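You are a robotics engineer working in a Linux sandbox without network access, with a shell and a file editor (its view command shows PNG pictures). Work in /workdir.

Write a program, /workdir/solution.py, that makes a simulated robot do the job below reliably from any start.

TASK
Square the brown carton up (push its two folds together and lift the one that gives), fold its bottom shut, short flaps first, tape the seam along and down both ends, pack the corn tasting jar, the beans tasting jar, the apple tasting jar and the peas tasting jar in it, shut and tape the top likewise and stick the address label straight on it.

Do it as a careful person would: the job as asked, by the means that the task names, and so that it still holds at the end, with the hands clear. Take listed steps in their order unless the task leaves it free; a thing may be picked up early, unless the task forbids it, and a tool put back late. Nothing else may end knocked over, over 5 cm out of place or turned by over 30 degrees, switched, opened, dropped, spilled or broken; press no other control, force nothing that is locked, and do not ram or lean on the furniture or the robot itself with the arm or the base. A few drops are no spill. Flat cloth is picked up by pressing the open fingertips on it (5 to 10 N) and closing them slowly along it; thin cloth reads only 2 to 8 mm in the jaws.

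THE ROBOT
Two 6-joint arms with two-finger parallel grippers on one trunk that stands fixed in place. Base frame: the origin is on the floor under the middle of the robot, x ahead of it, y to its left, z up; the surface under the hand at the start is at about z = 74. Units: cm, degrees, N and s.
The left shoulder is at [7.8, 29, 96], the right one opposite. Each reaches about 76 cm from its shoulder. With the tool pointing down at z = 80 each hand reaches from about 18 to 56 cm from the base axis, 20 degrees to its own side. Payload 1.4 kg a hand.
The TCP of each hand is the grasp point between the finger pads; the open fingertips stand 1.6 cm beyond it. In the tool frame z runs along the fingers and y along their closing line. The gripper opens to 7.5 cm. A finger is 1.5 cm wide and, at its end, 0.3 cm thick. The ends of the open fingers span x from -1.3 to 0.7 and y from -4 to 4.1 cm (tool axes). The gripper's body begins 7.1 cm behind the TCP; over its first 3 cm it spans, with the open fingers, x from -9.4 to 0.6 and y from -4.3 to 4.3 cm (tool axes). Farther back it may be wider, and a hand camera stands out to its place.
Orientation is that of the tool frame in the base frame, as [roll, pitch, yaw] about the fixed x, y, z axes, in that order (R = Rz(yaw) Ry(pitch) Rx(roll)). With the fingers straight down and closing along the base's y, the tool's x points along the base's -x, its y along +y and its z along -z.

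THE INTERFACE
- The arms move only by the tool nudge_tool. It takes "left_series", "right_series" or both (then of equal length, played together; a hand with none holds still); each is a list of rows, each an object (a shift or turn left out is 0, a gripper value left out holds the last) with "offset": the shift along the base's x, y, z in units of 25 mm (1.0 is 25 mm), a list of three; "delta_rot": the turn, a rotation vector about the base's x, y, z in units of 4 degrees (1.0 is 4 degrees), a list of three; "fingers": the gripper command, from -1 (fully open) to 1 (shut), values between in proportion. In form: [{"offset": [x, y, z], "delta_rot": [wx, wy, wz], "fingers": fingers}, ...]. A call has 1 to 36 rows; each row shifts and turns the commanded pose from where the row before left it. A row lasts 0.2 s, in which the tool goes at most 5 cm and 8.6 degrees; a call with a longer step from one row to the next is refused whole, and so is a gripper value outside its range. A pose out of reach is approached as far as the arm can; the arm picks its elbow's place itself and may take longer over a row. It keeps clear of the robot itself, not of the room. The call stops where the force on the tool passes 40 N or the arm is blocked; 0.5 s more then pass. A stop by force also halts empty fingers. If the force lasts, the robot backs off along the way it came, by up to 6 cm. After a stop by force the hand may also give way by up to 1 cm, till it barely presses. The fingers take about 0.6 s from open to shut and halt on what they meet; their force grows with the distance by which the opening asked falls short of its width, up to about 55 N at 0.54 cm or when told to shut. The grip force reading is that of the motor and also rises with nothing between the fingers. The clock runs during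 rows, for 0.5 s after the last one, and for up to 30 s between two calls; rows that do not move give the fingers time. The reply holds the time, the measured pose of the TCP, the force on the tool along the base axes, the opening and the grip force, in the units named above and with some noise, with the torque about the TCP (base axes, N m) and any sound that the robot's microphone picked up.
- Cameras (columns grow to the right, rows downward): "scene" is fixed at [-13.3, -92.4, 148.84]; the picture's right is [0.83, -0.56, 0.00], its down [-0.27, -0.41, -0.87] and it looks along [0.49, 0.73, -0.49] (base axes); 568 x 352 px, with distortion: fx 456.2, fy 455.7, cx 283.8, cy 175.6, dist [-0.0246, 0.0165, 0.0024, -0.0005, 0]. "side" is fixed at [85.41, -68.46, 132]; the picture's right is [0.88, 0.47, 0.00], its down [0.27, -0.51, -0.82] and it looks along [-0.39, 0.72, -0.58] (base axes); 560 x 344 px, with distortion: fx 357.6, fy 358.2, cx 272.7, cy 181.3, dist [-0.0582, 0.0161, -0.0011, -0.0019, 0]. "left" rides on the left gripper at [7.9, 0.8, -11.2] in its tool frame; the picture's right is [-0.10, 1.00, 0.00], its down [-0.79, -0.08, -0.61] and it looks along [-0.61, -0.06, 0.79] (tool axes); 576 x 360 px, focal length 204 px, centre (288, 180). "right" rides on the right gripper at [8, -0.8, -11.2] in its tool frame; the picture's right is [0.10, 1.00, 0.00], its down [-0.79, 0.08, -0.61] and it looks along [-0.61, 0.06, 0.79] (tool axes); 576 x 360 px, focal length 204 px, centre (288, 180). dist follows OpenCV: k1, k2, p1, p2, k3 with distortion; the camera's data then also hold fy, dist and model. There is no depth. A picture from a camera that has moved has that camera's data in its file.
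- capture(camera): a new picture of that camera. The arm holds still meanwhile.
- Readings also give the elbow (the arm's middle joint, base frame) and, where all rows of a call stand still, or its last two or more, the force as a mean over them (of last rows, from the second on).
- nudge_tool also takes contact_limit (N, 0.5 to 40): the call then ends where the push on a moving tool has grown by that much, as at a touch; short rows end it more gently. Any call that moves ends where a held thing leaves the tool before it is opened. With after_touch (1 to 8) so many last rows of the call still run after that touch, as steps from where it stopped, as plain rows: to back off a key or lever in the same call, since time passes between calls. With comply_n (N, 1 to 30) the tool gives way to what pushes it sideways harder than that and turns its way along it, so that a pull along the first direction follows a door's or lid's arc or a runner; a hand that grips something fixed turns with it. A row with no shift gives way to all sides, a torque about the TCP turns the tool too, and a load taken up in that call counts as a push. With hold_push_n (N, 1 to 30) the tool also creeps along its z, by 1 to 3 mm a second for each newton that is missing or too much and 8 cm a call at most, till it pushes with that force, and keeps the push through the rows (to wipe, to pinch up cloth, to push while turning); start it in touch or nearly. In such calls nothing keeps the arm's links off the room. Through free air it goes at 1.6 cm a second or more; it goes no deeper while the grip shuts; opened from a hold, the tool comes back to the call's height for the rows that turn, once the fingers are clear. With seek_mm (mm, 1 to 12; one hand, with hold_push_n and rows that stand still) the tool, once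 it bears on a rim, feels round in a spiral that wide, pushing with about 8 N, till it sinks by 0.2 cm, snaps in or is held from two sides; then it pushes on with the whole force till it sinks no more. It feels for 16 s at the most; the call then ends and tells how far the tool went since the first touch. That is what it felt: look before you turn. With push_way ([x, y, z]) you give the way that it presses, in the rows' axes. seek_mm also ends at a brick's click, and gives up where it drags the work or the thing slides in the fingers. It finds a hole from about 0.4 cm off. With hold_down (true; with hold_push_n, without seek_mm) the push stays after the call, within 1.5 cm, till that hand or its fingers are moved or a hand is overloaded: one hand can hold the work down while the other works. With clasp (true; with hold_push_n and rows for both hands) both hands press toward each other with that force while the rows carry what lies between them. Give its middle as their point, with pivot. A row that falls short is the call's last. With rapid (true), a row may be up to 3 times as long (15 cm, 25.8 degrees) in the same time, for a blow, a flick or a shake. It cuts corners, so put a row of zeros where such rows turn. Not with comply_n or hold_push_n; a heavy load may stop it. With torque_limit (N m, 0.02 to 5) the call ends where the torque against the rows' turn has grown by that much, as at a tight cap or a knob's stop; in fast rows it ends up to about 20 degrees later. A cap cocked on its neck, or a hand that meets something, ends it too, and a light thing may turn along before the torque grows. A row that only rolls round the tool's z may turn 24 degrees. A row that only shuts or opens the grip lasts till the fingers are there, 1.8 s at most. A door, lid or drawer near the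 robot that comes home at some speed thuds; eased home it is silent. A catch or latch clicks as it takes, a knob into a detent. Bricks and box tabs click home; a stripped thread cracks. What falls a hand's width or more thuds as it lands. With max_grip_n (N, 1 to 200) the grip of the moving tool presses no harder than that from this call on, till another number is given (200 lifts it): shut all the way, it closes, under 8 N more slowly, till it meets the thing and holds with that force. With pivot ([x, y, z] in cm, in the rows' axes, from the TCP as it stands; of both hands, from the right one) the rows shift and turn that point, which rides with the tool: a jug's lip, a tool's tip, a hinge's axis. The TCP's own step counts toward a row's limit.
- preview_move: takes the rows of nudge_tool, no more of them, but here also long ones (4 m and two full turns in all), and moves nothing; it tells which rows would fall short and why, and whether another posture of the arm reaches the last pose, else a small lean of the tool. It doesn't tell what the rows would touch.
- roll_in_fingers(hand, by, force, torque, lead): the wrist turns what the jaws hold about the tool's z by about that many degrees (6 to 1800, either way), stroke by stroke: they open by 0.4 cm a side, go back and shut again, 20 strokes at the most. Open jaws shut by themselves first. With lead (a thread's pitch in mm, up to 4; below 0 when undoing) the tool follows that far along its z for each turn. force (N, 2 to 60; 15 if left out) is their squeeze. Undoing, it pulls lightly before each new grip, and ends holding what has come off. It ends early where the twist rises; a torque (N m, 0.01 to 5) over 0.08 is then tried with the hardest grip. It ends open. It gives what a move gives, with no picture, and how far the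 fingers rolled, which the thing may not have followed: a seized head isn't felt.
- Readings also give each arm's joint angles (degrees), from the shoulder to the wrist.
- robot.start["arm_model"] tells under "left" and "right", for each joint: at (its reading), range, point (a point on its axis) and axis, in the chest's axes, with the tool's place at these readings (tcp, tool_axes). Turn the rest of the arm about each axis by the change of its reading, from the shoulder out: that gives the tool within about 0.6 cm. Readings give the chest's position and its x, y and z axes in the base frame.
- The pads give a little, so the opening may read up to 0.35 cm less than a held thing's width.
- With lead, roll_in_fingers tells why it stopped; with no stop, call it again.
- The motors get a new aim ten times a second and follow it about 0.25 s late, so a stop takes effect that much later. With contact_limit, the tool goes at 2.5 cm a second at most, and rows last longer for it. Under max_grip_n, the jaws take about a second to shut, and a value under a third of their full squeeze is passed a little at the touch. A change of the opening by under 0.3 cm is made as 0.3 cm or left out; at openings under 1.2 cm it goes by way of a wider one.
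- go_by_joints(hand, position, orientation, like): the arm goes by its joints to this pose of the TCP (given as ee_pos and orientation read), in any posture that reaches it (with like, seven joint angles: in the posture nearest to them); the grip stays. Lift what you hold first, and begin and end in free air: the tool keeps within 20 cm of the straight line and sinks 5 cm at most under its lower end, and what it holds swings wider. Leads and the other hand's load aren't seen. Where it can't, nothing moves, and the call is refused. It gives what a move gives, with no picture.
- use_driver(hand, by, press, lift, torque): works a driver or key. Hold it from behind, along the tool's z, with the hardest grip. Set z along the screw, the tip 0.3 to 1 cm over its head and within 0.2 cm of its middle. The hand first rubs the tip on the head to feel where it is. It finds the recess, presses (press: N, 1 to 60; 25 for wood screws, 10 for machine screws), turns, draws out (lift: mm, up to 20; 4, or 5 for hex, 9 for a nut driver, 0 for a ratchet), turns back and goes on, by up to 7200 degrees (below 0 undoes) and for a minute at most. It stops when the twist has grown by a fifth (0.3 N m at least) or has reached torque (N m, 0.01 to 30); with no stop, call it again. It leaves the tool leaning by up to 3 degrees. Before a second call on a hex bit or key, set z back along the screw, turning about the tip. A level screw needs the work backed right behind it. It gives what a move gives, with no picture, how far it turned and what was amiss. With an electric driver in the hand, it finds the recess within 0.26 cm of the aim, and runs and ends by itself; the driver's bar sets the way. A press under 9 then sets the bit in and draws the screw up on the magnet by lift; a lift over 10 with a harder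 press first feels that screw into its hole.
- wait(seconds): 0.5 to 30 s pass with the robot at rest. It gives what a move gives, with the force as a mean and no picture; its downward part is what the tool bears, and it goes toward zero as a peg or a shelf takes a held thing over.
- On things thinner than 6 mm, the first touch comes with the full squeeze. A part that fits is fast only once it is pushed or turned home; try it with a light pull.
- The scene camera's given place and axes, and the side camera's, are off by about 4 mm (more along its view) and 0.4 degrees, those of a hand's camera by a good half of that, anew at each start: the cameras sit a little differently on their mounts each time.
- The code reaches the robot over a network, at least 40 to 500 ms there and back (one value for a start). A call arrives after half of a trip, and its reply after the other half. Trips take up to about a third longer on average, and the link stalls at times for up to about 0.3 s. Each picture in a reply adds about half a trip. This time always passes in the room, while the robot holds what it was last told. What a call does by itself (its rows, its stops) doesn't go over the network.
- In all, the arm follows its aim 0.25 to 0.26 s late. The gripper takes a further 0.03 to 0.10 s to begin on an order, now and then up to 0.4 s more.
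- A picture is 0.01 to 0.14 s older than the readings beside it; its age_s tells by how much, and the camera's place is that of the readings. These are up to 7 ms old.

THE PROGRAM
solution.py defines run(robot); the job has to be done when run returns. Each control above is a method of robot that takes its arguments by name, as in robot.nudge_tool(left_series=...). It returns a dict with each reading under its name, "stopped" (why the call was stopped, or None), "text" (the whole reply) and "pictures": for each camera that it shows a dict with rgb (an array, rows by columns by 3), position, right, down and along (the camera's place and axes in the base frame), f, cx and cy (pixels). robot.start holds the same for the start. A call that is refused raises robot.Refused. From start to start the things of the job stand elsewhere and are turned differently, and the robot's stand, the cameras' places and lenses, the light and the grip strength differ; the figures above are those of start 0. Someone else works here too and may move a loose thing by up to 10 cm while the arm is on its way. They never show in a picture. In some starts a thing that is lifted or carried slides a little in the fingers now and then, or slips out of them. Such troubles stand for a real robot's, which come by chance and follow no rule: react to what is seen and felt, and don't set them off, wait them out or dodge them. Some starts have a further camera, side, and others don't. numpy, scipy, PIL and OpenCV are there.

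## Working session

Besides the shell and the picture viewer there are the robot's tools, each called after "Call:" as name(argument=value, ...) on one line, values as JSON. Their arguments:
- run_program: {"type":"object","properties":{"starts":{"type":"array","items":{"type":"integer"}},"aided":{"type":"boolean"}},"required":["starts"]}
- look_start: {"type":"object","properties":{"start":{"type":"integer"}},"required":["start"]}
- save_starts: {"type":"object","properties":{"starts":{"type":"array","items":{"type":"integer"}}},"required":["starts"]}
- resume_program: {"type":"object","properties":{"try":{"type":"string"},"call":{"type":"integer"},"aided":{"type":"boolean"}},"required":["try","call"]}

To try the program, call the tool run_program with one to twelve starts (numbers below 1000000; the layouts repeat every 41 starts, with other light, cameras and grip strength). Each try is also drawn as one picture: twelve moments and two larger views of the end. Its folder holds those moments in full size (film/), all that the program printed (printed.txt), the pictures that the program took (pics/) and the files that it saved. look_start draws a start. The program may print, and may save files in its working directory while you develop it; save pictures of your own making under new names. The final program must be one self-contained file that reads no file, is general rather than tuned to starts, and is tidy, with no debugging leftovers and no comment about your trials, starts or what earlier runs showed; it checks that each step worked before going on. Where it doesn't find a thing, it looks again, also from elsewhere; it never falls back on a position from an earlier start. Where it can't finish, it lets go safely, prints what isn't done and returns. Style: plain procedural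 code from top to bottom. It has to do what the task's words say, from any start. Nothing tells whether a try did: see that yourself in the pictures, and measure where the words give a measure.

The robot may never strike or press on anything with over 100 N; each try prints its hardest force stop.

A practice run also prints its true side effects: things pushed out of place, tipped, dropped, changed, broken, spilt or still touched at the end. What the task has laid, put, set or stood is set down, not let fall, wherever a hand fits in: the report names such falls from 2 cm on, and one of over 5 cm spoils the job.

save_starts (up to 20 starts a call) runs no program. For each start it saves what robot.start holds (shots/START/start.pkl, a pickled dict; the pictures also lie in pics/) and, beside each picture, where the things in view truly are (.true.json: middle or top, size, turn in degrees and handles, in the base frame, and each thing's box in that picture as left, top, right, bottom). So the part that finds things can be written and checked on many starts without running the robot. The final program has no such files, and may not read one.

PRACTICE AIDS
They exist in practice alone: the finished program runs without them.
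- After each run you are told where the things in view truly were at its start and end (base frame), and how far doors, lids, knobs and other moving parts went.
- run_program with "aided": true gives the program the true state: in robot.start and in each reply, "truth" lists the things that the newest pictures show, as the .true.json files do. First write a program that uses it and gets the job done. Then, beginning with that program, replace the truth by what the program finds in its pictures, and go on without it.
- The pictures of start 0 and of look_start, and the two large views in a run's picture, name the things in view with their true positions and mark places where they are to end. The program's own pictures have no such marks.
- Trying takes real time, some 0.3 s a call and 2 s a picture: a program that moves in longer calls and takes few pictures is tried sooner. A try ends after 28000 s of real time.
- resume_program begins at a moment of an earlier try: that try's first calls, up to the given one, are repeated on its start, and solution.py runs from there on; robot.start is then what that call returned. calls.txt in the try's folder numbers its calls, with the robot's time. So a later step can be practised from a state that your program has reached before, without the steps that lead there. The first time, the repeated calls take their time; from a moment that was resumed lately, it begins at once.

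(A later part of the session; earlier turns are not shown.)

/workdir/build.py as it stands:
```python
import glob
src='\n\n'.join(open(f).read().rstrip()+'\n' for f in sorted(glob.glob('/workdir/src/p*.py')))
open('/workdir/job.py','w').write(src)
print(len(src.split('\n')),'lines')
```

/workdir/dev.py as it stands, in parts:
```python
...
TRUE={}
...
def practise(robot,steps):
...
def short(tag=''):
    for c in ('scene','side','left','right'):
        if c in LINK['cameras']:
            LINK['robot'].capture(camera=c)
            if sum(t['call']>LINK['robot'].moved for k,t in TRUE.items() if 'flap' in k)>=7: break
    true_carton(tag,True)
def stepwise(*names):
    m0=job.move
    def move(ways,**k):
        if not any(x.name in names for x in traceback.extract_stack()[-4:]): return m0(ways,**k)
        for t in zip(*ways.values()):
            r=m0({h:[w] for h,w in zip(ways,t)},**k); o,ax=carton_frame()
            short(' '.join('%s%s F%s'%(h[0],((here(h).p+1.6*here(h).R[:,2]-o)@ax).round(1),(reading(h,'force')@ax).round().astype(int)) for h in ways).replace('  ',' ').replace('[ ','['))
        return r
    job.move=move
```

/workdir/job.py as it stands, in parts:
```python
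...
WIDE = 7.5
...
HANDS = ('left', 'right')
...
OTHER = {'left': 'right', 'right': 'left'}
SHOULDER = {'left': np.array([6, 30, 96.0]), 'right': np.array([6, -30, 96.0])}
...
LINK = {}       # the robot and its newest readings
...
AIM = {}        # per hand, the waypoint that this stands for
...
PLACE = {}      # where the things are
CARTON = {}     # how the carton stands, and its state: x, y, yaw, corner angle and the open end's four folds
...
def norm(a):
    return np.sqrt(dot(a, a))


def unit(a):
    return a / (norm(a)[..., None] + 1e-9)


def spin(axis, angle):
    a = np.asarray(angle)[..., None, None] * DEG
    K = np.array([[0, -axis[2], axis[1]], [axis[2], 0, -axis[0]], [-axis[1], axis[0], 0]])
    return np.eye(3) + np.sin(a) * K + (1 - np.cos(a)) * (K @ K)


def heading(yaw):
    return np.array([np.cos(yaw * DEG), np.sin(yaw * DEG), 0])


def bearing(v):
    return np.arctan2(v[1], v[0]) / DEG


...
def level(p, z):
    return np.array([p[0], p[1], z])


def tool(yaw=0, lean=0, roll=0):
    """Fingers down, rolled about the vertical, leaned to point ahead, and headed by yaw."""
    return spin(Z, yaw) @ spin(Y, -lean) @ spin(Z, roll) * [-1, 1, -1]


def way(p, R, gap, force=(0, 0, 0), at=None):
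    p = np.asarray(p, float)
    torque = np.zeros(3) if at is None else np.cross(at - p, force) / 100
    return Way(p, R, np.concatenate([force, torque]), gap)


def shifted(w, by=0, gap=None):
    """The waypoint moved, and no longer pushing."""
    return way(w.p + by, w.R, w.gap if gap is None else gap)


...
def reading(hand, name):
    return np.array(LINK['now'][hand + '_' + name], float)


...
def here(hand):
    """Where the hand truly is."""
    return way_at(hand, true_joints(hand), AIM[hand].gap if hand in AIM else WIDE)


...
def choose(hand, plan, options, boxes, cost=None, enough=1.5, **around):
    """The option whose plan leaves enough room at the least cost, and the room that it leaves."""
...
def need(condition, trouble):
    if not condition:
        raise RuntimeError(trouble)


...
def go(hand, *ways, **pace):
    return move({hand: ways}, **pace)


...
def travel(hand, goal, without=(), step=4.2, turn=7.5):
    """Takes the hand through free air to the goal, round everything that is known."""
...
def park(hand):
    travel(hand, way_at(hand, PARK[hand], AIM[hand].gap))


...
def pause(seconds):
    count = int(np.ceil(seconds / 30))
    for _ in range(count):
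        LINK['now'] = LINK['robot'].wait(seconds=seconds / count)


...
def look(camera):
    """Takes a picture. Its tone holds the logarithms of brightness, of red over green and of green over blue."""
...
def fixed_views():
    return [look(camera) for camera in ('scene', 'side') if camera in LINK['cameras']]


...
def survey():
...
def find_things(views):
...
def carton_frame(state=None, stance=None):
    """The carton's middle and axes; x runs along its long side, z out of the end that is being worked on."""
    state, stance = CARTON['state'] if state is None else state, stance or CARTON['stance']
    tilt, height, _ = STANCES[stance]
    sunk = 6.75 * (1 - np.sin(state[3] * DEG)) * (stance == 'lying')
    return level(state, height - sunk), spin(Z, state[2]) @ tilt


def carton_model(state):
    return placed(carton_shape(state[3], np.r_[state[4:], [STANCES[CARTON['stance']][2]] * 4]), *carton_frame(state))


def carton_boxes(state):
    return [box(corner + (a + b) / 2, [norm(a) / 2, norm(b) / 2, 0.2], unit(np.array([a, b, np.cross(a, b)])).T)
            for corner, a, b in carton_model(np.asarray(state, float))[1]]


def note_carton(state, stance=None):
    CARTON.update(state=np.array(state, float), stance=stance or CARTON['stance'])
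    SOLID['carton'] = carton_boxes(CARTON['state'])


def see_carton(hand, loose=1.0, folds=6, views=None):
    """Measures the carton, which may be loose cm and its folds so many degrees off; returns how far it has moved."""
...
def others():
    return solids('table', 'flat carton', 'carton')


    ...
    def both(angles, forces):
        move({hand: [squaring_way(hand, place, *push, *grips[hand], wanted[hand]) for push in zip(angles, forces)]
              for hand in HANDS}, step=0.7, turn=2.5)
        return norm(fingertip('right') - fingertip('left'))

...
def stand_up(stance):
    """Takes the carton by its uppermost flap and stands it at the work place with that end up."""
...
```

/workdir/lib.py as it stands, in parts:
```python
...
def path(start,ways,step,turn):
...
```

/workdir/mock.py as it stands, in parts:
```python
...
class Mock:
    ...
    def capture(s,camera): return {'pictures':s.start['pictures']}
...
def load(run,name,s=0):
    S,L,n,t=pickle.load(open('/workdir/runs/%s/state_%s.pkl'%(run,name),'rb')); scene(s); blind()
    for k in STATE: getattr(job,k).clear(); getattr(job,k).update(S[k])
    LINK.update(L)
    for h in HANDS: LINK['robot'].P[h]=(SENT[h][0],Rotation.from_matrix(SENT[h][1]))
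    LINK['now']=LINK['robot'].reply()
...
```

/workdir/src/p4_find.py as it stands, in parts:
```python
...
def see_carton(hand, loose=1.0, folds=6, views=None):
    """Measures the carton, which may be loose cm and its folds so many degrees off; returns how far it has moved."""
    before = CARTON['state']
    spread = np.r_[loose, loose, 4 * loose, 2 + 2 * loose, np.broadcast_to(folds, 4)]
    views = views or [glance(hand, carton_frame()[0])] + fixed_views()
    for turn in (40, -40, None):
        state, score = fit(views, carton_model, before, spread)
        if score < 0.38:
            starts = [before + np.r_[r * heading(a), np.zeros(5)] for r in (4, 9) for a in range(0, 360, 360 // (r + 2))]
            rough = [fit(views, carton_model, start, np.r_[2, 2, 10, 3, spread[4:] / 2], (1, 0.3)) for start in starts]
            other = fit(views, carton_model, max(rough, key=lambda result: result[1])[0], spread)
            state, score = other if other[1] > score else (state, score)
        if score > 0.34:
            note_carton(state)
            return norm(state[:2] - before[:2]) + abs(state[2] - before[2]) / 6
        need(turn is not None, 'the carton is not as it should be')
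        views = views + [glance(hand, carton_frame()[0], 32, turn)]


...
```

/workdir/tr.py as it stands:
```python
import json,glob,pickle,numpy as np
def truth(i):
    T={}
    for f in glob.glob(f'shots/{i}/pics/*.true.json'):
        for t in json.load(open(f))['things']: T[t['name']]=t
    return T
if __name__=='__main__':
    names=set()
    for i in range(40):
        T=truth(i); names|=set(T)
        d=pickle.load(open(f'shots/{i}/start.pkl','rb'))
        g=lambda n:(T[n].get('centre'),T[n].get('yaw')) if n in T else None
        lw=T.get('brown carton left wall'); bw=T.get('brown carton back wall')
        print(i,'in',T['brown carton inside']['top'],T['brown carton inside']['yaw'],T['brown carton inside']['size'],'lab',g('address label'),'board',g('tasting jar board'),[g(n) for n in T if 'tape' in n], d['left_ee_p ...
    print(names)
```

Call:
resume_program(try="089_start9", call=91, aided=true)

```text
start 9: the program ran to its end; ended at 202 s after 42 calls; force stops 0; side effects: gift right bottom is still touched; picture: runs/091_start9/film.png
truly, at the start (base frame, cm): corn tasting jar middle [33.4, 30.4, 77.9], turned -100.0 degrees; brown carton inside top [35.9, -7.3, 81.1], turned -117.0 degrees; beans tasting jar middle [31.9, 21.5, 77.9], turned -100.0 degrees; apple tasting jar middle [41.9, 28.9, 77.9], turned -100.0 degrees; peas tasting jar middle [40.4, 20.1, 77.9], turned -100.0 degrees; address label middle [51.4, 14.8, 81.5], turned -93.0 degrees; brown carton left bottom flap middle [33.9, -3.1, 74.8], turned to 0.0 degrees (shut 90.0, open 0.0); brown carton front bottom flap middle [32.3, -5.4, 74.2], turned to 0.0 degrees (shut 90.0, open 0.0); brown carton left wall middle [40.7, -6.6, 74.8], turned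 to 2.0 degrees (shut 90.0, open 0.0); brown carton back bottom flap middle [26.1, -17.4, 75.0], turned to 0.0 degrees (shut 90.0, open 0.0); brown carton right bottom flap middle [25.2, -20.1, 74.4], turned to -0.0 degrees (shut 90.0, open 0.0); brown carton back wall middle [33.3, -21.1, 75.0], turned to 178.0 degrees (shut 90.0, open 0.0); tasting jar board middle [36.9, 25.2, 74.4], turned -100.0 degrees; brown carton left top flap middle [47.4, -10.1, 74.8], turned to 0.0 degrees (shut 90.0, open 0.0); brown carton front top flap middle [46.5, -12.7, 74.2], turned to 0.0 degrees (shut 90.0, open 0.0); brown carton right wall middle [32.0, -23.6, 74.4], turned to 2.0 degrees (shut 90.0, open 0.0)
truly, at the end (base frame, cm): brown carton middle [34.4, -0.5, 85.4], turned 138.0 degrees; corn tasting jar middle [33.4, 30.4, 77.9], turned -100.0 degrees; brown carton inside top [29.7, -5.7, 89.4], turned 138.0 degrees; beans tasting jar middle [31.9, 21.5, 77.9], turned -100.0 degrees; apple tasting jar middle [41.9, 28.9, 77.9], turned -100.0 degrees; peas tasting jar middle [40.4, 20.1, 77.9], turned -100.0 degrees; address label middle [51.4, 14.8, 81.5], turned -93.0 degrees; brown carton right bottom flap middle [25.3, -1.6, 88.7], turned to 104.4 degrees (shut 90.0, open 0.0); brown carton front bottom flap middle [34.4, -0.5, 93.4], turned to -0.0 degrees (shut 90.0, open 0.0); brown carton right wall middle [22.7, 0.5, 85.4], turned to 92.1 degrees (shut 90.0, open 0.0); brown carton back bottom flap middle [25.2, -11.6, 93.4], turned to -7.5 degrees (shut 90.0, open 0.0); brown carton back wall middle [25.5, -11.2, 85.4], turned to 87.9 degrees (shut 90.0, open 0.0); brown carton left bottom flap middle [37.2, -12.3, 93.0], turned to -0.2 degrees (shut 90.0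, open 0.0); brown carton right top flap middle [22.7, 0.6, 77.8], turned to 0.0 degrees (shut 90.0, open 0.0); brown carton left wall middle [37.2, -12.3, 85.4], turned to 92.1 degrees (shut 90.0, open 0.0); brown carton back top flap middle [25.6, -11.2, 77.4], turned to 1.0 degrees (shut 90.0, open 0.0)
truly, parts that move: brown carton left bottom flap turns from 90 (shut) to 0 (open) degrees: 0 at the start, -0.2 to 1.3 on the way, -0.2 at the end; brown carton front bottom flap turns from 90 (shut) to 0 (open) degrees: 0 at the start, 0 to 0 on the way, -0 at the end; brown carton left wall turns from 90 (shut) to 0 (open) degrees: 2 at the start, 2 to 92.1 on the way, 92.1 at the end; brown carton back bottom flap turns from 90 (shut) to 0 (open) degrees: 0 at the start, -7.5 to 0 on the way, -7.5 at the end; brown carton right bottom flap turns from 90 (shut) to 0 (open) degrees: -0 at the start, -0 to 118.2 on the way, 104.4 at the end; brown carton back wall turns from 90 (shut) to 0 (open) degrees: 178 at the start, 87.9 to 178 on the way, 87.9 at the end; brown carton left top flap turns from 90 (shut) to 0 (open) degrees: 0 at the start, 0 to 0.1 on the way, 0.1 at the end; brown carton front top flap turns from 90 (shut) to 0 (open) degrees: 0 at the start, 0 to 0.5 on the way, 0.4 at the end
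choose ((0, 12), np.float64(2.0645486217302365))
choose ((0, 58, -9), np.float64(0.6914328686147946))
r[7.4 0.1 4.3] F[0 0 0] | d-0.1 0.1 0.1 r0 0 1 s90 0 0 0 -5
r[5.9 0.2 4. ] F[2 2 0] | d-0.2 0.2 0.1 r0 0 0 s89 0 0 0 -5
l[-11.7 -0.  10.3] F[0 0 1] r[5.9 0.2 4. ] F[1 1 -1] | d-0.2 0.2 0.1 r0 0 0 s89 0 0 0 -5
l[-10.1  0.  10.2] F[-1 0 0] r[5.9 0.2 4. ] F[1 0 -1] | d-0.2 0.2 0.1 r0 0 0 s89 0 0 0 -5
l[-8.6 0.1 10.2] F[-3 -1 0] r[6.2 0.2 4. ] F[0 -3 -2] | d0.1 0.1 0.1 r0 0 1 s89 1 0 12 -5
l[-7.2 0.1 9.8] F[-4 1 1] r[6.2 0.3 4. ] F[2 -1 -1] | d0.1 0.1 0.1 r0 0 1 s89 1 0 24 -5
l[-5.9 0.  9.1] F[-3 -1 4] r[6.4 0.3 4. ] F[2 0 0] | d0.2 0.1 0.1 r0 0 1 s89 1 0 38 -5
l[-4.9 -0.1 8.2] F[-2 0 6] r[6.3 0.3 4. ] F[1 -2 -1] | d0.2 0.1 0.1 r0 0 1 s89 1 0 54 -5
l[-4.8 -0.2 7.1] F[-1 1 5] r[6.3 0.2 4. ] F[0 -2 0] | d0.2 0.1 0.1 r0 0 1 s89 1 0 66 -5
l[-5.9 -0.3 5.5] F[0 -1 5] r[6.3 0.3 4. ] F[0 -2 -1] | d0.1 0.1 0.1 r0 0 1 s89 1 0 87 -5
l[-6.1 -0.4 4.7] F[0 0 5] r[6.3 0.4 4. ] F[1 0 1] | d-0.3 0.1 0.5 r-1 -2 1 s89 1 0 105 -5
r[7.5 0.2 4. ] F[1 1 -1] | d-0.3 0.1 0.4 r-1 -2 1 s88 1 0 108 -5
r[6.8 -3.5 9.8] F[1 1 0] | d-3.4 0.1 2.2 r-8 -15 1 s89 0 0 118 -5
choose ((0, 42, 0), np.float64(3.224353340064015))
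choose ((40, 42, 40), np.float64(3.703770739025396))
see 0.30 n131 t198 est 36.7 -7.4 y-27 s90 3 -3 100 -1 | true d-6.7 1.5 0.1 r0 0 -14 s92 0 0 104 -8
FAILED folded n131 RuntimeError('the carton is not as it should be') [('see', 57), ('see_carton', 1036), ('need', 289)]
end n133 t198 est 36.7 -7.4 y-27 s90 3 -3 100 -1 | true d-6.7 1.5 0.1 r0 0 -14 s92 0 0 104 -8
```

```bash
cd /workdir; cat > solution.py <<'E'
import sys; sys.path.insert(0,'/workdir')
from dev import *
def rub():
    pl=PLACE['flat carton']; A=spin(Z,pl[2]); o=level(pl,75)
    p=o+A@[-12,0,0]; R=tool(bearing(p-SHOULDER['left']),20); w=way(p-1.6*R[:,2],R,4)
    travel('left',shifted(w,5*Z)); go('left',shifted(w,0.6*Z),step=1); go('left',way(w.p,R,4,-25*Z),step=0.3)
    for name,spot in (('wall',[8,0,0]),('flap',[6,-8,0])):
        for lean,roll,tip in ((0,0,(0,0,1.6)),(25,0,(0.5,0,1.6)),(58,0,(0.5,0,1.6)),(-30,0,(-1,0,1.6)),(40,90,(0,0,1.6))):
            p=o+A@spot; a=bearing(p-SHOULDER['right']); R=tool(a+(60 if lean>30 else 0),lean,roll); w=way(p-R@tip,R,0)
            try: travel('right',shifted(w,4*Z))
            except RuntimeError as e: print(lean,e); continue
            go('right',shifted(w,0.7*Z),step=1); go('right',way(w.p,R,0,-8*Z),step=0.3); F=[]
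            for d in (3,-3):
                go('right',way(w.p+d*A[:,0],R,0,-8*Z),step=0.5); F.append((reading('right','force')@A)[::2].round(1)); F.append(((here('right').p-w.p)@A)[0].round(1))
            pause(3); print(name,lean,roll,*F,(reading('right','force')@A)[::2].round(1),((here('right').p-w.p)@A)[0].round(1))
            go('right',shifted(w,4*Z))
def run(robot):
    practise(robot,[('found',lambda:find_things(survey())),('rub',rub)])
E
echo
```

```text
(no output)
```

Call:
resume_program(try="089_start9", call=46)

```text
start 9: the program ran to its end; ended at 107 s after 17 calls; force stops 1, the hardest at 46 N; side effects: gift back is still touched; gift left is still touched; picture: runs/092_start9/film.png
truly, at the start (base frame, cm): corn tasting jar middle [33.4, 30.4, 77.9], turned -100.0 degrees; brown carton inside top [35.9, -7.3, 81.1], turned -117.0 degrees; beans tasting jar middle [31.9, 21.5, 77.9], turned -100.0 degrees; apple tasting jar middle [41.9, 28.9, 77.9], turned -100.0 degrees; peas tasting jar middle [40.4, 20.1, 77.9], turned -100.0 degrees; address label middle [51.4, 14.8, 81.5], turned -93.0 degrees; brown carton left bottom flap middle [33.9, -3.1, 74.8], turned to 0.0 degrees (shut 90.0, open 0.0); brown carton front bottom flap middle [32.3, -5.4, 74.2], turned to 0.0 degrees (shut 90.0, open 0.0); brown carton left wall middle [40.7, -6.6, 74.8], turned to 2.0 degrees (shut 90.0, open 0.0); brown carton back bottom flap middle [26.1, -17.4, 75.0], turned to 0.0 degrees (shut 90.0, open 0.0); brown carton right bottom flap middle [25.2, -20.1, 74.4], turned to -0.0 degrees (shut 90.0, open 0.0); brown carton back wall middle [33.3, -21.1, 75.0], turned to 178.0 degrees (shut 90.0, open 0.0); tasting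 jar board middle [36.9, 25.2, 74.4], turned -100.0 degrees; brown carton left top flap middle [47.4, -10.1, 74.8], turned to 0.0 degrees (shut 90.0, open 0.0); brown carton front top flap middle [46.5, -12.7, 74.2], turned to 0.0 degrees (shut 90.0, open 0.0); brown carton right wall middle [32.0, -23.6, 74.4], turned to 2.0 degrees (shut 90.0, open 0.0)
truly, at the end (base frame, cm): corn tasting jar middle [33.4, 30.4, 77.9], turned -100.0 degrees; brown carton inside top [35.9, -7.4, 81.1], turned -117.0 degrees; beans tasting jar middle [31.9, 21.5, 77.9], turned -100.0 degrees; apple tasting jar middle [41.9, 28.9, 77.9], turned -100.0 degrees; peas tasting jar middle [40.4, 20.1, 77.9], turned -100.0 degrees; address label middle [51.4, 14.8, 81.5], turned -93.0 degrees; brown carton right wall middle [32.1, -23.7, 74.4], turned to 2.0 degrees (shut 90.0, open 0.0); brown carton back wall middle [33.4, -21.2, 75.0], turned to 178.0 degrees (shut 90.0, open 0.0); brown carton left wall middle [40.7, -6.7, 74.8], turned to 2.0 degrees (shut 90.0, open 0.0); brown carton left bottom flap middle [33.9, -3.3, 74.8], turned to 0.0 degrees (shut 90.0, open 0.0); brown carton right bottom flap middle [25.3, -20.2, 74.4], turned to -0.0 degrees (shut 90.0, open 0.0); brown carton back bottom flap middle [26.2, -17.6, 75.0], turned to 0.0 degrees (shut 90.0, open 0.0); brown carton right top flap middle [38.9, -27.1, 74.4], turned to -0.0 degrees (shut 90.0, open 0.0); brown carton front bottom flap middle [32.3, -5.6, 74.2], turned to 0.0 degrees (shut 90.0, open 0.0); brown carton back top flap middle [40.5, -24.8, 75.0], turned to 0.0 degrees (shut 90.0, open 0.0); brown carton left top flap middle [47.5, -10.1, 74.8], turned to 0.0 degrees (shut 90.0, open 0.0)
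truly, parts that move: brown carton left bottom flap turns from 90 (shut) to 0 (open) degrees: 0 at the start, 0 to 0 on the way, 0 at the end; brown carton front bottom flap turns from 90 (shut) to 0 (open) degrees: 0 at the start, 0 to 0 on the way, 0 at the end; brown carton left wall turns from 90 (shut) to 0 (open) degrees: 2 at the start, 2 to 2 on the way, 2 at the end; brown carton back bottom flap turns from 90 (shut) to 0 (open) degrees: 0 at the start, 0 to 0 on the way, 0 at the end; brown carton right bottom flap turns from 90 (shut) to 0 (open) degrees: -0 at the start, -0 to -0 on the way, -0 at the end; brown carton back wall turns from 90 (shut) to 0 (open) degrees: 178 at the start, 178 to 178 on the way, 178 at the end; brown carton left top flap turns from 90 (shut) to 0 (open) degrees: 0 at the start, 0 to 0 on the way, 0 at the end; brown carton front top flap turns from 90 (shut) to 0 (open) degrees: 0 at the start, 0 to 0 on the way, 0 at the end
wall 0 0 [-6.8 18.2] 0.2 [5.7 5.6] -1.0 [3.8 5.2] -1.1
  STOP 61 stopped in row 12 (right hand): the force on the tool passed its limit at 46 N (
  NOTE 61 stops so far: 1, the hardest at 46 N
FAILED rub n61 RuntimeError('a move was cut short') [('go', 349), ('move', 344), ('need', 289)]
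```

```bash
cd /workdir; cat > solution.py <<'E'
import sys; sys.path.insert(0,'/workdir')
from dev import *
def rub():
    pl=PLACE['flat carton']; A=spin(Z,pl[2]); o=level(pl,75.15)
    p=o+A@[-12,0,0]; R=tool(bearing(p-SHOULDER['left']),20); w=way(p-1.6*R[:,2],R,4)
    travel('left',shifted(w,5*Z)); go('left',shifted(w,0.8*Z),step=1); go('left',way(w.p,R,4,-20*Z),step=0.2)
    for name,spot in (('flap',[6,-8,0]),('wall',[8,0,0])):
        for lean,roll,tip in ((0,0,(0,0,1.6)),(25,0,(0.5,0,1.6)),(45,0,(0.5,0,1.6)),(58,0,(0.5,0,1.6)),(-30,0,(-1,0,1.6)),(40,90,(0,0,1.6))):
            p=o+A@spot; a=bearing(p-SHOULDER['right']); R=tool(a+(50 if lean>30 else 0),lean,roll); w=way(p-R@tip,R,0)
            try:
                travel('right',shifted(w,4*Z))
                go('right',shifted(w,1*Z),step=1); go('right',way(w.p,R,0,-6*Z),step=0.2); w=here('right'); go('right',way(w.p,R,0,-8*Z),step=0.2); F=[]; e=-heading(a)
                for d in (2.5,5):
                    go('right',way(w.p,R,0,-8*Z+d*e,p),step=0.3); pause(2); F+=[np.array([reading('right','force')@e,reading('right','force')[2]]).round(1),((here('right').p-w.p)@e).round(2)]
                print(name,lean,roll,*F)
            except RuntimeError as e: print(lean,e)
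            go('right',shifted(w,4*Z))
def run(robot):
    practise(robot,[('found',lambda:find_things(survey())),('rub',rub)])
E
echo
```

```text
(no output)
```

Call:
resume_program(try="089_start9", call=46)

```text
start 9: the program ran to its end; ended at 123 s after 28 calls; force stops 0; side effects: gift left is still touched; picture: runs/093_start9/film.png
truly, at the start (base frame, cm): corn tasting jar middle [33.4, 30.4, 77.9], turned -100.0 degrees; brown carton inside top [35.9, -7.3, 81.1], turned -117.0 degrees; beans tasting jar middle [31.9, 21.5, 77.9], turned -100.0 degrees; apple tasting jar middle [41.9, 28.9, 77.9], turned -100.0 degrees; peas tasting jar middle [40.4, 20.1, 77.9], turned -100.0 degrees; address label middle [51.4, 14.8, 81.5], turned -93.0 degrees; brown carton left bottom flap middle [33.9, -3.1, 74.8], turned to 0.0 degrees (shut 90.0, open 0.0); brown carton front bottom flap middle [32.3, -5.4, 74.2], turned to 0.0 degrees (shut 90.0, open 0.0); brown carton left wall middle [40.7, -6.6, 74.8], turned to 2.0 degrees (shut 90.0, open 0.0); brown carton back bottom flap middle [26.1, -17.4, 75.0], turned to 0.0 degrees (shut 90.0, open 0.0); brown carton right bottom flap middle [25.2, -20.1, 74.4], turned to -0.0 degrees (shut 90.0, open 0.0); brown carton back wall middle [33.3, -21.1, 75.0], turned to 178.0 degrees (shut 90.0, open 0.0); tasting jar board middle [36.9, 25.2, 74.4], turned -100.0 degrees; brown carton left top flap middle [47.4, -10.1, 74.8], turned to 0.0 degrees (shut 90.0, open 0.0); brown carton front top flap middle [46.5, -12.7, 74.2], turned to 0.0 degrees (shut 90.0, open 0.0); brown carton right wall middle [32.0, -23.6, 74.4], turned to 2.0 degrees (shut 90.0, open 0.0)
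truly, at the end (base frame, cm): brown carton middle [39.4, -9.2, 74.2], turned -117.0 degrees; corn tasting jar middle [33.4, 30.4, 77.9], turned -100.0 degrees; brown carton inside top [35.9, -7.4, 81.1], turned -117.0 degrees; beans tasting jar middle [31.9, 21.5, 77.9], turned -100.0 degrees; apple tasting jar middle [41.9, 28.9, 77.9], turned -100.0 degrees; peas tasting jar middle [40.4, 20.1, 77.9], turned -100.0 degrees; address label middle [51.4, 14.8, 81.5], turned -93.0 degrees; brown carton left wall middle [40.7, -6.7, 74.8], turned to 2.0 degrees (shut 90.0, open 0.0); brown carton back bottom flap middle [26.1, -17.5, 75.0], turned to 0.6 degrees (shut 90.0, open 0.0); brown carton left bottom flap middle [33.9, -3.2, 74.8], turned to 0.0 degrees (shut 90.0, open 0.0); brown carton right bottom flap middle [25.2, -20.2, 74.4], turned to -0.1 degrees (shut 90.0, open 0.0); brown carton front bottom flap middle [32.3, -5.5, 74.2], turned to 0.0 degrees (shut 90.0, open 0.0); brown carton left top flap middle [47.5, -10.2, 74.8], turned to 0.0 degrees (shut 90.0, open 0.0); brown carton back wall middle [33.3, -21.2, 75.0], turned to 178.0 degrees (shut 90.0, open 0.0); brown carton right wall middle [32.0, -23.7, 74.4], turned to 2.0 degrees (shut 90.0, open 0.0); brown carton front top flap middle [46.5, -12.8, 74.2], turned to 0.0 degrees (shut 90.0, open 0.0)
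truly, parts that move: brown carton left bottom flap turns from 90 (shut) to 0 (open) degrees: 0 at the start, 0 to 0 on the way, 0 at the end; brown carton front bottom flap turns from 90 (shut) to 0 (open) degrees: 0 at the start, 0 to 0 on the way, 0 at the end; brown carton left wall turns from 90 (shut) to 0 (open) degrees: 2 at the start, 2 to 2 on the way, 2 at the end; brown carton back bottom flap turns from 90 (shut) to 0 (open) degrees: 0 at the start, 0 to 0.6 on the way, 0.6 at the end; brown carton right bottom flap turns from 90 (shut) to 0 (open) degrees: -0 at the start, -0.1 to -0 on the way, -0.1 at the end; brown carton back wall turns from 90 (shut) to 0 (open) degrees: 178 at the start, 178 to 178 on the way, 178 at the end; brown carton left top flap turns from 90 (shut) to 0 (open) degrees: 0 at the start, 0 to 0 on the way, 0 at the end; brown carton front top flap turns from 90 (shut) to 0 (open) degrees: 0 at the start, 0 to 0 on the way, 0 at the end
0 the right hand finds no free way
  NOTE 52 right: row 2 (row 2: the arm would meet the robot's body; short by 0.8 cm and 0.0 degrees)
25 a move was cut short
flap 45 0 [0.6 8.9] 0.74 [0.1 8.9] 1.65
flap 58 0 [0.2 5.9] 0.64 [-0.3  5.8] 1.33
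-30 the right hand finds no free way
  NOTE 72 right: row 12 (row 12: the arm would meet the other arm; short by 0.1 cm and 7.0 degrees)
FAILED rub n72 RuntimeError('a move was cut short') [('go', 349), ('move', 344), ('need', 289)]
```

```bash
cd /workdir; cat > solution.py <<'E'
import sys; sys.path.insert(0,'/workdir')
from dev import *
def at():
    LINK['robot'].capture(camera='side'); return np.array(TRUE['back wall']['centre'])
def rub():
    pl=PLACE['flat carton']; A=spin(Z,pl[2]); o=level(pl,75.1); s=1; c0=at()
    for name,spot in (('flap',[4,7.5,0]),('wall',[2,2,0])):
        for lean,roll,tip in ((0,0,(0,0,1.6)),(25,0,(0.5,0,1.6)),(45,0,(0.5,0,1.6)),(-20,0,(-1,0,1.6)),(40,90,(0,0,1.6))):
            c=at(); p=o+A@spot+(c-c0)*[1,1,0]; a=bearing(p-SHOULDER['right']); R=tool(a,lean,roll); w=way(p-R@tip,R,0)
            try:
                travel('right',shifted(w,4*Z))
                go('right',shifted(w,1*Z),step=1); go('right',way(w.p,R,0,-7*Z),step=0.2); s=-s; e=s*heading(a+90); c=at()
                go('right',way(w.p+2*e,R,0,-7*Z+2*e,p),step=0.3); print(name,lean,roll,(at()-c)@e,reading('right','force')[2])
            except RuntimeError as e: print(lean,e)
            go('right',shifted(AIM['right'],4*Z))
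def run(robot):
    practise(robot,[('found',lambda:find_things(survey())),('rub',rub)])
E
echo
```

```text
(no output)
```

Call:
resume_program(try="089_start9", call=46, aided=true)

```text
start 9: the program ran to its end; ended at 185 s after 82 calls; force stops 0; side effects: none; picture: runs/094_start9/film.png
truly, at the start (base frame, cm): corn tasting jar middle [33.4, 30.4, 77.9], turned -100.0 degrees; brown carton inside top [35.9, -7.3, 81.1], turned -117.0 degrees; beans tasting jar middle [31.9, 21.5, 77.9], turned -100.0 degrees; apple tasting jar middle [41.9, 28.9, 77.9], turned -100.0 degrees; peas tasting jar middle [40.4, 20.1, 77.9], turned -100.0 degrees; address label middle [51.4, 14.8, 81.5], turned -93.0 degrees; brown carton left bottom flap middle [33.9, -3.1, 74.8], turned to 0.0 degrees (shut 90.0, open 0.0); brown carton front bottom flap middle [32.3, -5.4, 74.2], turned to 0.0 degrees (shut 90.0, open 0.0); brown carton left wall middle [40.7, -6.6, 74.8], turned to 2.0 degrees (shut 90.0, open 0.0); brown carton back bottom flap middle [26.1, -17.4, 75.0], turned to 0.0 degrees (shut 90.0, open 0.0); brown carton right bottom flap middle [25.2, -20.1, 74.4], turned to -0.0 degrees (shut 90.0, open 0.0); brown carton back wall middle [33.3, -21.1, 75.0], turned to 178.0 degrees (shut 90.0, open 0.0); tasting jar board middle [36.9, 25.2, 74.4], turned -100.0 degrees; brown carton left top flap middle [47.4, -10.1, 74.8], turned to 0.0 degrees (shut 90.0, open 0.0); brown carton front top flap middle [46.5, -12.7, 74.2], turned to 0.0 degrees (shut 90.0, open 0.0); brown carton right wall middle [32.0, -23.6, 74.4], turned to 2.0 degrees (shut 90.0, open 0.0)
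truly, at the end (base frame, cm): brown carton middle [41.5, -10.5, 74.2], turned -119.0 degrees; corn tasting jar middle [33.4, 30.4, 77.9], turned -100.0 degrees; brown carton inside top [38.0, -8.6, 81.1], turned -119.0 degrees; beans tasting jar middle [31.9, 21.5, 77.9], turned -100.0 degrees; apple tasting jar middle [41.9, 28.9, 77.9], turned -100.0 degrees; peas tasting jar middle [40.4, 20.1, 77.9], turned -100.0 degrees; address label middle [51.4, 14.8, 81.5], turned -93.0 degrees; brown carton back wall middle [35.0, -22.3, 75.0], turned to 178.0 degrees (shut 90.0, open 0.0); brown carton right wall middle [33.6, -24.7, 74.4], turned to 2.0 degrees (shut 90.0, open 0.0); brown carton back top flap middle [42.0, -26.2, 75.0], turned to 0.4 degrees (shut 90.0, open 0.0); brown carton back bottom flap middle [28.0, -18.4, 75.0], turned to 0.0 degrees (shut 90.0, open 0.0); brown carton right top flap middle [40.3, -28.4, 74.4], turned to 0.1 degrees (shut 90.0, open 0.0); brown carton right bottom flap middle [27.0, -21.0, 74.4], turned to 0.0 degrees (shut 90.0, open 0.0); brown carton left wall middle [42.8, -8.1, 74.8], turned to 2.0 degrees (shut 90.0, open 0.0); brown carton front top flap middle [48.5, -14.3, 74.2], turned to 0.0 degrees (shut 90.0, open 0.0); brown carton front bottom flap middle [34.5, -6.6, 74.2], turned to 0.0 degrees (shut 90.0, open 0.0)
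truly, parts that move: brown carton left bottom flap turns from 90 (shut) to 0 (open) degrees: 0 at the start, 0 to 0 on the way, 0 at the end; brown carton front bottom flap turns from 90 (shut) to 0 (open) degrees: 0 at the start, 0 to 0 on the way, 0 at the end; brown carton left wall turns from 90 (shut) to 0 (open) degrees: 2 at the start, 2 to 2 on the way, 2 at the end; brown carton back bottom flap turns from 90 (shut) to 0 (open) degrees: 0 at the start, 0 to 0 on the way, 0 at the end; brown carton right bottom flap turns from 90 (shut) to 0 (open) degrees: -0 at the start, -0 to -0 on the way, 0 at the end; brown carton back wall turns from 90 (shut) to 0 (open) degrees: 178 at the start, 178 to 178 on the way, 178 at the end; brown carton left top flap turns from 90 (shut) to 0 (open) degrees: 0 at the start, 0 to 0 on the way, 0 at the end; brown carton front top flap turns from 90 (shut) to 0 (open) degrees: 0 at the start, 0 to 0 on the way, 0 at the end
flap 0 0 1.1612161087153827 7.9
flap 25 0 0.7665170618191324 6.8
flap 45 0 1.3768957609783516 5.8
flap -20 0 1.1690840550101866 5.1
flap 40 90 1.4924594907421076 5.3
wall 0 0 1.4857901531657045 11.2
wall 25 0 0.8995597971019215 15.2
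wall 45 0 0.0 6.5
wall -20 0 1.2988399423730626 7.3
wall 40 90 1.5521165829223504 5.9
== rub n128 t184
```

```bash
cd /workdir; cat > src/p6_fold.py <<'E'
# ---------------------------------------------------------------- folding the flaps

FINGERTIP = np.array([0.2, 0, 1.6])
FAR, LEFT, NEAR, RIGHT = range(4)


def folded(flap, angle):
    state = CARTON['state'].copy()
    state[4 + flap] = angle
    return state


def flap_spot(flap, angle, out_from_hinge, aside=0):
    """A spot on the outside of the flap at this angle, the flap's normal, and the force that folds it there."""
    corner, along, reach = carton_model(folded(flap, angle))[1][3 * flap + 1]
    out = unit(np.cross(along, reach))
    spot = corner + along / 2 + aside * unit(along) + out_from_hinge * unit(reach) + 0.2 * out
    return spot, out, -np.interp(angle, [0, 12, 90], [0, 1.2, 1.4]) * norm(along) / max(out_from_hinge, 1) * out


def pushing_ways(hand, flap, lever, aside, other):
    """The hand's way down to the flap, on with it till it is shut, and off.

    Spread fingers keep the carton from turning or racking; a hand that cannot reach so pushes with shut ones.
    """
    def plan(swing, lean, skew, roll=None):
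        last_pose, ways = tool(inward, lean) if roll is None else tool(ahead + skew, lean, roll - skew), []
        for (spot, out, force), R in zip(spots, spin(heading(inward + 90), np.linspace(swing, 0, 9)) @ last_pose):
            R, gap = (spin(out, skew) @ R, 4.5) if roll is None else (R, 0)
            ways.append(way(spot - R @ FINGERTIP, R, gap, force, spot))
        before = shifted(ways[0], -1.8 * heading(inward))
        return [shifted(before, 1.5 * Z), before] + ways + [shifted(ways[-1], 2 * Z - 4 * heading(inward))]

    def cost(swing, lean, skew, roll=None):
        return (abs(lean - 56) + abs(skew) + swing / 3 if roll is None else lean + 30) / 60

    angles = np.linspace(CARTON['state'][4 + flap], 91, 9)
    spots = [flap_spot(flap, angle, np.interp(angle, [55, 90], [5.8, lever]), aside) for angle in angles]
    inward, ahead = CARTON['state'][2] + 180 + 90 * flap, bearing(spots[0][0] - SHOULDER[hand])
    carton = [carton_boxes(folded(flap, angle)) for angle in np.r_[angles[0], angles[0], np.maximum(angles, 25), 91]]
    options = list(product((0, 15, 30), range(42, 71, 4), range(-36, 37, 9)))
    if flap == LEFT:
        options += product([0], range(12, 53, 8), range(-30, 91, 20), range(-90, 91, 20))
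    return plan(*choose(hand, plan, options, others(), cost, near=carton, other=other[:1] * 10 + other[-1:] * 2)[0])


def spanning_ways():
    """The open right hand's way to back the far wall, and its way on the far flap till it spans both short ones."""
    def plan(swing, lean):
        def at(spot, share):
            R = spin(heading(yaw + 90), -share * swing) @ tool(yaw + 90, lean)
            return way(spot[0] - R @ (FINGERTIP - 3.85 * Y), R, WIDE, spot[2], spot[0])

        ways = [at(spot, share) for spot, share in zip(spots, np.r_[1, 0.3, np.linspace(0.8, 0, 9)])]
        return [shifted(w, 1.5 * heading(yaw)) for w in ways[:2]] + ways[1:2] + [shifted(ways[2], heading(yaw))] + ways[2:]

    yaw, angles = CARTON['state'][2], np.linspace(CARTON['state'][4 + FAR], 94, 9)
    spots = [flap_spot(FAR, angle, lever, -2.7) for angle, lever in zip(np.r_[0, 0, angles], [8, -0.3] + [5.7] * 9)]
    grip, _ = choose('right', plan, product(range(0, 41, 5), (14, 20)), others(), lambda swing, lean: (swing - lean) / 60)
    return plan(*grip)[:3], plan(*grip)[3:]


def see_from_here(hand, folds=6):
    return see_carton(hand, 0.7, folds, [look(camera) for camera in HANDS] + fixed_views())


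def fold_short_flaps():
    """Folds them by turns, so that each hand backs the carton for the other; leaves the right one holding both."""
    backing, far = spanning_ways()
    near = pushing_ways('left', NEAR, 3, 1.5, [backing[-1], far[-1]])
    travel('right', backing[0])
    go('right', *backing[1:], step=1)
    travel('left', near[0])
    backed = [way(*backing[-1][:2], WIDE, -0.7 * level(w.push, 0)) for w in near[1:7]]
    move({'left': near[1:7], 'right': backed}, step=0.6, turn=3)
    note_carton(folded(NEAR, 45))
    go('right', backing[1], far[0], step=1)
    see_from_here('right')
    far = spanning_ways()[1]
    for hand, ways in (('right', far[:6]), ('left', near[7:-1]), ('right', far[6:])):
        go(hand, *ways, step=0.6, turn=3)
    go('right', way(*far[-1][:2], WIDE, -6.5 * Z), step=0.6)
    go('left', shifted(near[-2], Z), near[-1], step=0.8)
    note_carton(np.r_[CARTON['state'][:4], 92, CARTON['state'][5], 92, CARTON['state'][7]])


def fold_shut():
    fold_short_flaps()
    ways = {}
    for hand, flap in (('left', LEFT), ('right', RIGHT)):
        travel(hand, pushing_ways(hand, flap, 4.3, 0, [AIM[OTHER[hand]]])[0])
        see_from_here(hand)
        ways[hand] = pushing_ways(hand, flap, 4.3, 0, [AIM[OTHER[hand]]])
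        go(hand, *ways[hand][:-1], step=0.6, turn=3)
        note_carton(folded(flap, 90))
        if hand == 'left':
            go('left', way(*AIM['left'][:2], AIM['left'].gap, -16 * Z), step=0.4)
            go('right', shifted(AIM['right'], -9 * AIM['right'].R[:, 2]), step=1.5)
    pause(10)
    move({hand: [shifted(ways[hand][k], Z) for k in (-2, -6)] + ways[hand][:1] for hand in HANDS}, step=1)
    note_carton(np.r_[CARTON['state'][:4], 85, 55, 85, 55])
    park('left')
    see_carton('right', 0.7, [3, 10, 3, 10])
E
python3 build.py; cat > tmp/t5.py <<'E'
import sys; sys.path.insert(0,'/workdir')
from mock import *
load('089_start9','stood',9); c0=job.choose
def ch(*a,**k):
    r=c0(*a,**k); print(a[0],r); return r
job.choose=ch
fold_shut()
E
python3 tmp/t5.py; cat > solution.py <<'E'
import sys; sys.path.insert(0,'/workdir')
from dev import *
def run(robot):
    watch('fold_short_flaps','fold_shut')
    practise(robot,[('found',lambda:find_things(survey())),('squared',square_up),('stood',lambda:stand_up('on legs')),('folded',fold_shut)])
E
python3 - <<'E'
s=open('/workdir/dev.py').read()
s=s[:s.index('def stepwise')]+'''def watch(*names,every=99):
    m0=job.move
    def move(ways,**k):
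        if not any(x.name in names for x in traceback.extract_stack()[-4:]): return m0(ways,**k)
        for i in range(0,len(list(ways.values())[0]),every):
            r=m0({h:w[i:i+every] for h,w in ways.items()},**k); o,ax=carton_frame()
            short(' '.join('%s%s F%s'%(h[0],((here(h).p+1.6*here(h).R[:,2]-o)@ax).round(1),(reading(h,'force')@ax).round().astype(int)) for h in ways).replace('  ',' ').replace('[ ','['))
        return r
    job.move=move
'''
open('/workdir/dev.py','w').write(s)
E
```

```text
1386 lines
right ((0, 20), np.float64(4.508456062909218))
left ((0, 62, -9), np.float64(0.7707384775442878))
right ((0, 20), np.float64(4.508456062909218))
left ((0, 44, -30, 70), np.float64(1.249442694826089))
left ((0, 44, -30, 70), np.float64(1.249442694826089))
right ((0, 54, 0), np.float64(2.507251269584073))
right ((0, 54, 0), np.float64(2.507251269584073))
right ((0, 55, 0), np.float64(3.9422111577246826))
```

Call:
resume_program(try="089_start9", call=91, aided=true)

```text
start 9: the program ran to its end; ended at 193 s after 23 calls; force stops 0; side effects: gift front bottom is still touched; picture: runs/095_start9/film.png
truly, at the start (base frame, cm): corn tasting jar middle [33.4, 30.4, 77.9], turned -100.0 degrees; brown carton inside top [35.9, -7.3, 81.1], turned -117.0 degrees; beans tasting jar middle [31.9, 21.5, 77.9], turned -100.0 degrees; apple tasting jar middle [41.9, 28.9, 77.9], turned -100.0 degrees; peas tasting jar middle [40.4, 20.1, 77.9], turned -100.0 degrees; address label middle [51.4, 14.8, 81.5], turned -93.0 degrees; brown carton left bottom flap middle [33.9, -3.1, 74.8], turned to 0.0 degrees (shut 90.0, open 0.0); brown carton front bottom flap middle [32.3, -5.4, 74.2], turned to 0.0 degrees (shut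 90.0, open 0.0); brown carton left wall middle [40.7, -6.6, 74.8], turned to 2.0 degrees (shut 90.0, open 0.0); brown carton back bottom flap middle [26.1, -17.4, 75.0], turned to 0.0 degrees (shut 90.0, open 0.0); brown carton right bottom flap middle [25.2, -20.1, 74.4], turned to -0.0 degrees (shut 90.0, open 0.0); brown carton back wall middle [33.3, -21.1, 75.0], turned to 178.0 degrees (shut 90.0, open 0.0); tasting jar board middle [36.9, 25.2, 74.4], turned -100.0 degrees; brown carton left top flap middle [47.4, -10.1, 74.8], turned to 0.0 degrees (shut 90.0, open 0.0); brown carton front top flap middle [46.5, -12.7, 74.2], turned to 0.0 degrees (shut 90.0, open 0.0); brown carton right wall middle [32.0, -23.6, 74.4], turned to 2.0 degrees (shut 90.0, open 0.0)
truly, at the end (base frame, cm): brown carton middle [34.3, -24.9, 91.1], turned 82.0 degrees; corn tasting jar middle [33.4, 30.4, 77.9], turned -100.0 degrees; brown carton inside top [26.5, -23.7, 90.5], turned 82.0 degrees; beans tasting jar middle [31.9, 21.5, 77.9], turned -100.0 degrees; apple tasting jar middle [41.9, 28.9, 77.9], turned -100.0 degrees; peas tasting jar middle [40.4, 20.1, 77.9], turned -100.0 degrees; address label middle [51.4, 14.8, 81.5], turned -93.0 degrees; brown carton right bottom flap middle [25.8, -14.0, 93.4], turned to 14.1 degrees (shut 90.0, open 0.0); brown carton front bottom flap middle [29.9, -24.2, 97.8], turned to -1.4 degrees (shut 90.0, open 0.0); brown carton back bottom flap middle [18.4, -21.2, 89.7], turned to -6.9 degrees (shut 90.0, open 0.0); brown carton right wall middle [30.2, -13.8, 87.2], turned to 84.4 degrees (shut 90.0, open 0.0); brown carton left bottom flap middle [23.6, -31.0, 93.3], turned to 23.7 degrees (shut 90.0, open 0.0); brown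 carton back wall middle [23.2, -21.9, 83.3], turned to 95.6 degrees (shut 90.0, open 0.0); brown carton right top flap middle [34.5, -14.5, 80.9], turned to 0.1 degrees (shut 90.0, open 0.0); brown carton left wall middle [27.3, -33.0, 87.2], turned to 84.4 degrees (shut 90.0, open 0.0); brown carton front top flap middle [38.8, -25.5, 84.5], turned to 0.5 degrees (shut 90.0, open 0.0)
truly, parts that move: brown carton left bottom flap turns from 90 (shut) to 0 (open) degrees: 0 at the start, 0 to 53.7 on the way, 23.7 at the end; brown carton front bottom flap turns from 90 (shut) to 0 (open) degrees: 0 at the start, -1.8 to 0 on the way, -1.4 at the end; brown carton left wall turns from 90 (shut) to 0 (open) degrees: 2 at the start, 2 to 96.3 on the way, 84.4 at the end; brown carton back bottom flap turns from 90 (shut) to 0 (open) degrees: 0 at the start, -17.7 to 0 on the way, -6.9 at the end; brown carton right bottom flap turns from 90 (shut) to 0 (open) degrees: -0 at the start, -0 to 39.4 on the way, 14.1 at the end; brown carton back wall turns from 90 (shut) to 0 (open) degrees: 178 at the start, 83.7 to 178 on the way, 95.6 at the end; brown carton left top flap turns from 90 (shut) to 0 (open) degrees: 0 at the start, 0 to 0 on the way, 0 at the end; brown carton front top flap turns from 90 (shut) to 0 (open) degrees: 0 at the start, 0 to 0.5 on the way, 0.5 at the end
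r[6. -2.5 4. ] F[1 1 -1] | d-0.1 0.1 0.1 r0 0 1 s89 0 0 0 -5
l[-5.9 -1.5 8.6] F[-4 0 3] r[6.6 -2.4 3.9] F[4 1 -1] | d0.5 -0.0 0.1 r0 0 2 s87 1 0 39 -5
r[7.3 -2.3 10. ] F[1 -1 -2] | d2.3 0.1 0.8 r-2 -4 2 s85 4 0 29 -5
see 0.26 n112 t188 est 36.7 -7.4 y-27 s90 3 -3 45 -1 | true d-7.9 -16.0 1.9 r16 -33 -68 s84 -1 14 -7 24
FAILED folded n112 RuntimeError('the carton is not as it should be') [('fold_short_flaps', 1360), ('see_from_here', 1346), ('see', 57), ('see_carton', 1036), ('need', 289)]
end n114 t188 est 36.7 -7.4 y-27 s90 3 -3 45 -1 | true d-7.9 -16.0 1.9 r16 -33 -68 s84 -1 14 -7 24
```

```bash
cd /workdir; python3 - <<'E'
s=open('/workdir/src/p6_fold.py').read()
a=s.index('def pushing_ways'); 
s=s[:a]+'''def pushing_ways(hand, flap, last, levers, other):
    """The hand's way down to the flap, on with it to the last angle, and off.

    Spread fingers keep the carton from turning or racking; a hand that cannot reach so pushes with shut ones.
    """
    def plan(swing, lean, skew, roll=None):
        last_pose, ways = tool(inward, lean) if roll is None else tool(ahead + skew, lean, roll - skew), []
        for (spot, out, force), R in zip(spots, spin(heading(inward + 90), np.linspace(swing, 0, 9)) @ last_pose):
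            R, gap = (spin(out, skew) @ R, 4.5) if roll is None else (R, 0)
            ways.append(way(spot - R @ FINGERTIP, R, gap, force, spot))
        before = shifted(ways[0], -1.8 * heading(inward))
        return [shifted(before, 1.5 * Z), before] + ways + [shifted(ways[-1], 2 * Z - last / 22 * heading(inward))]

    def cost(swing, lean, skew, roll=None):
        return (abs(lean - 56) + abs(skew) + swing / 3 if roll is None else lean + 30) / 60

    angles = np.linspace(CARTON['state'][4 + flap], last, 9)
    spots = [flap_spot(flap, angle, np.interp(angle, [50, 84], levers)) for angle in angles]
    inward, ahead = CARTON['state'][2] + 180 + 90 * flap, bearing(spots[0][0] - SHOULDER[hand])
    carton = [carton_boxes(folded(flap, angle)) for angle in np.r_[angles[0], angles[0], np.maximum(angles, last / 4), last]]
    options = list(product((0, 15, 30), range(42, 71, 4), range(-45, 46, 9)))
    if flap == LEFT:
        options += product([0], range(12, 53, 8), range(-30, 91, 20), range(-90, 91, 20))
    return plan(*choose(hand, plan, options, others(), cost, near=carton, other=other[:1] * 10 + other[-1:] * 2)[0])


def straddling_way(angle, lever, aside=0):
    """The open right hand, its fingers in line with the carton and the far one on the outside of the far flap."""
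    (spot, _, force), R = flap_spot(FAR, angle, lever, aside), tool(CARTON['state'][2] + 90, 16)
    return way(spot - R @ (FINGERTIP - 3.85 * Y), R, WIDE, force, spot)


def see_from_here(folds=6):
    return see_carton(None, 0.7, folds, [look(camera) for camera in HANDS] + fixed_views())


def fold_short_flaps():
    """Each hand backs the carton while the other folds a flap; in the end the right one holds both down."""
    ahead, slowly = heading(CARTON['state'][2]), {'step': 0.6, 'turn': 3}
    far = [straddling_way(angle, 5.7) for angle in np.linspace(CARTON['state'][4 + FAR], 97, 9)]
    backing = pushing_ways('left', NEAR, 0, (0.8, 0.8), far)
    travel('left', backing[0])
    go('left', *backing[1:3], step=1)
    travel('right', shifted(far[0], 1.3 * ahead + 2.5 * Z))
    go('right', shifted(far[0], 1.3 * ahead), step=1)
    move({'right': far, 'left': [way(*backing[2][:2], 4.5, -0.8 * level(w.push, 0)) for w in far]}, **slowly)
    go('right', *[shifted(w, 0.5 * Z) for w in far[:3:-1]], shifted(far[1], 2.5 * ahead), step=1)
    note_carton(folded(FAR, 50))
    go('left', backing[0], step=1)
    see_from_here([10, 3, 3, 3])
    backing = straddling_way(0, -0.3)
    near = pushing_ways('left', NEAR, 84, (5.8, 3), [backing, straddling_way(94, 5.7, -3.3)])
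    go('right', shifted(backing, 1.3 * ahead), backing, step=1)
    travel('left', near[0])
    move({'left': near[1:-1], 'right': [way(*backing[:2], WIDE, -0.8 * level(w.push, 0)) for w in near[1:-1]]}, **slowly)
    far = [straddling_way(angle, 5.7, -3.3) for angle in (30, 50, 65, 80, 94)]
    go('right', shifted(backing, ahead), shifted(backing, ahead + 6 * Z), shifted(far[0], Z), step=1.5)
    go('right', *[shifted(w) for w in far[1:-1]], way(*far[-1][:2], WIDE, -6.5 * Z), **slowly)
    go('left', shifted(near[-2], Z), near[-1], step=0.8)
    note_carton(np.r_[CARTON['state'][:4], 92, CARTON['state'][5], 92, CARTON['state'][7]])


def fold_shut():
    fold_short_flaps()
    ways = {}
    for hand, flap in (('left', LEFT), ('right', RIGHT)):
        travel(hand, pushing_ways(hand, flap, 91, (5.8, 4.3), [AIM[OTHER[hand]]])[0])
        see_from_here()
        ways[hand] = pushing_ways(hand, flap, 91, (5.8, 4.3), [AIM[OTHER[hand]]])
        go(hand, *ways[hand][:-1], step=0.6, turn=3)
        note_carton(folded(flap, 90))
        if hand == 'left':
            go('left', way(*AIM['left'][:2], AIM['left'].gap, -16 * Z), step=0.4)
            go('right', shifted(AIM['right'], -9 * AIM['right'].R[:, 2]), step=1.5)
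    pause(10)
    move({hand: [shifted(ways[hand][k], Z) for k in (-2, -6)] + ways[hand][:1] for hand in HANDS}, step=1)
    note_carton(np.r_[CARTON['state'][:4], 85, 55, 85, 55])
    park('left')
    see_carton('right', 0.7, [3, 10, 3, 10])
'''
open('/workdir/src/p6_fold.py','w').write(s)
s=open('/workdir/src/p4_find.py').read()
s=s.replace("need(turn is not None, 'the carton is not as it should be')","need(hand and turn, 'the carton is not as it should be')")
open('/workdir/src/p4_find.py','w').write(s)
E
python3 build.py; python3 tmp/t5.py
```

```text
1382 lines
left ((0, 58, 0), np.float64(0.6855515596655923))
left ((0, 62, -9), np.float64(0.9881693872315771))
left ((0, 44, -30, 70), np.float64(1.259907919699225))
left ((0, 44, -30, 70), np.float64(1.259907919699225))
right ((0, 54, 0), np.float64(2.507251269584073))
right ((0, 54, 0), np.float64(2.507251269584073))
right ((0, 55, 0), np.float64(3.9422111577246826))
```

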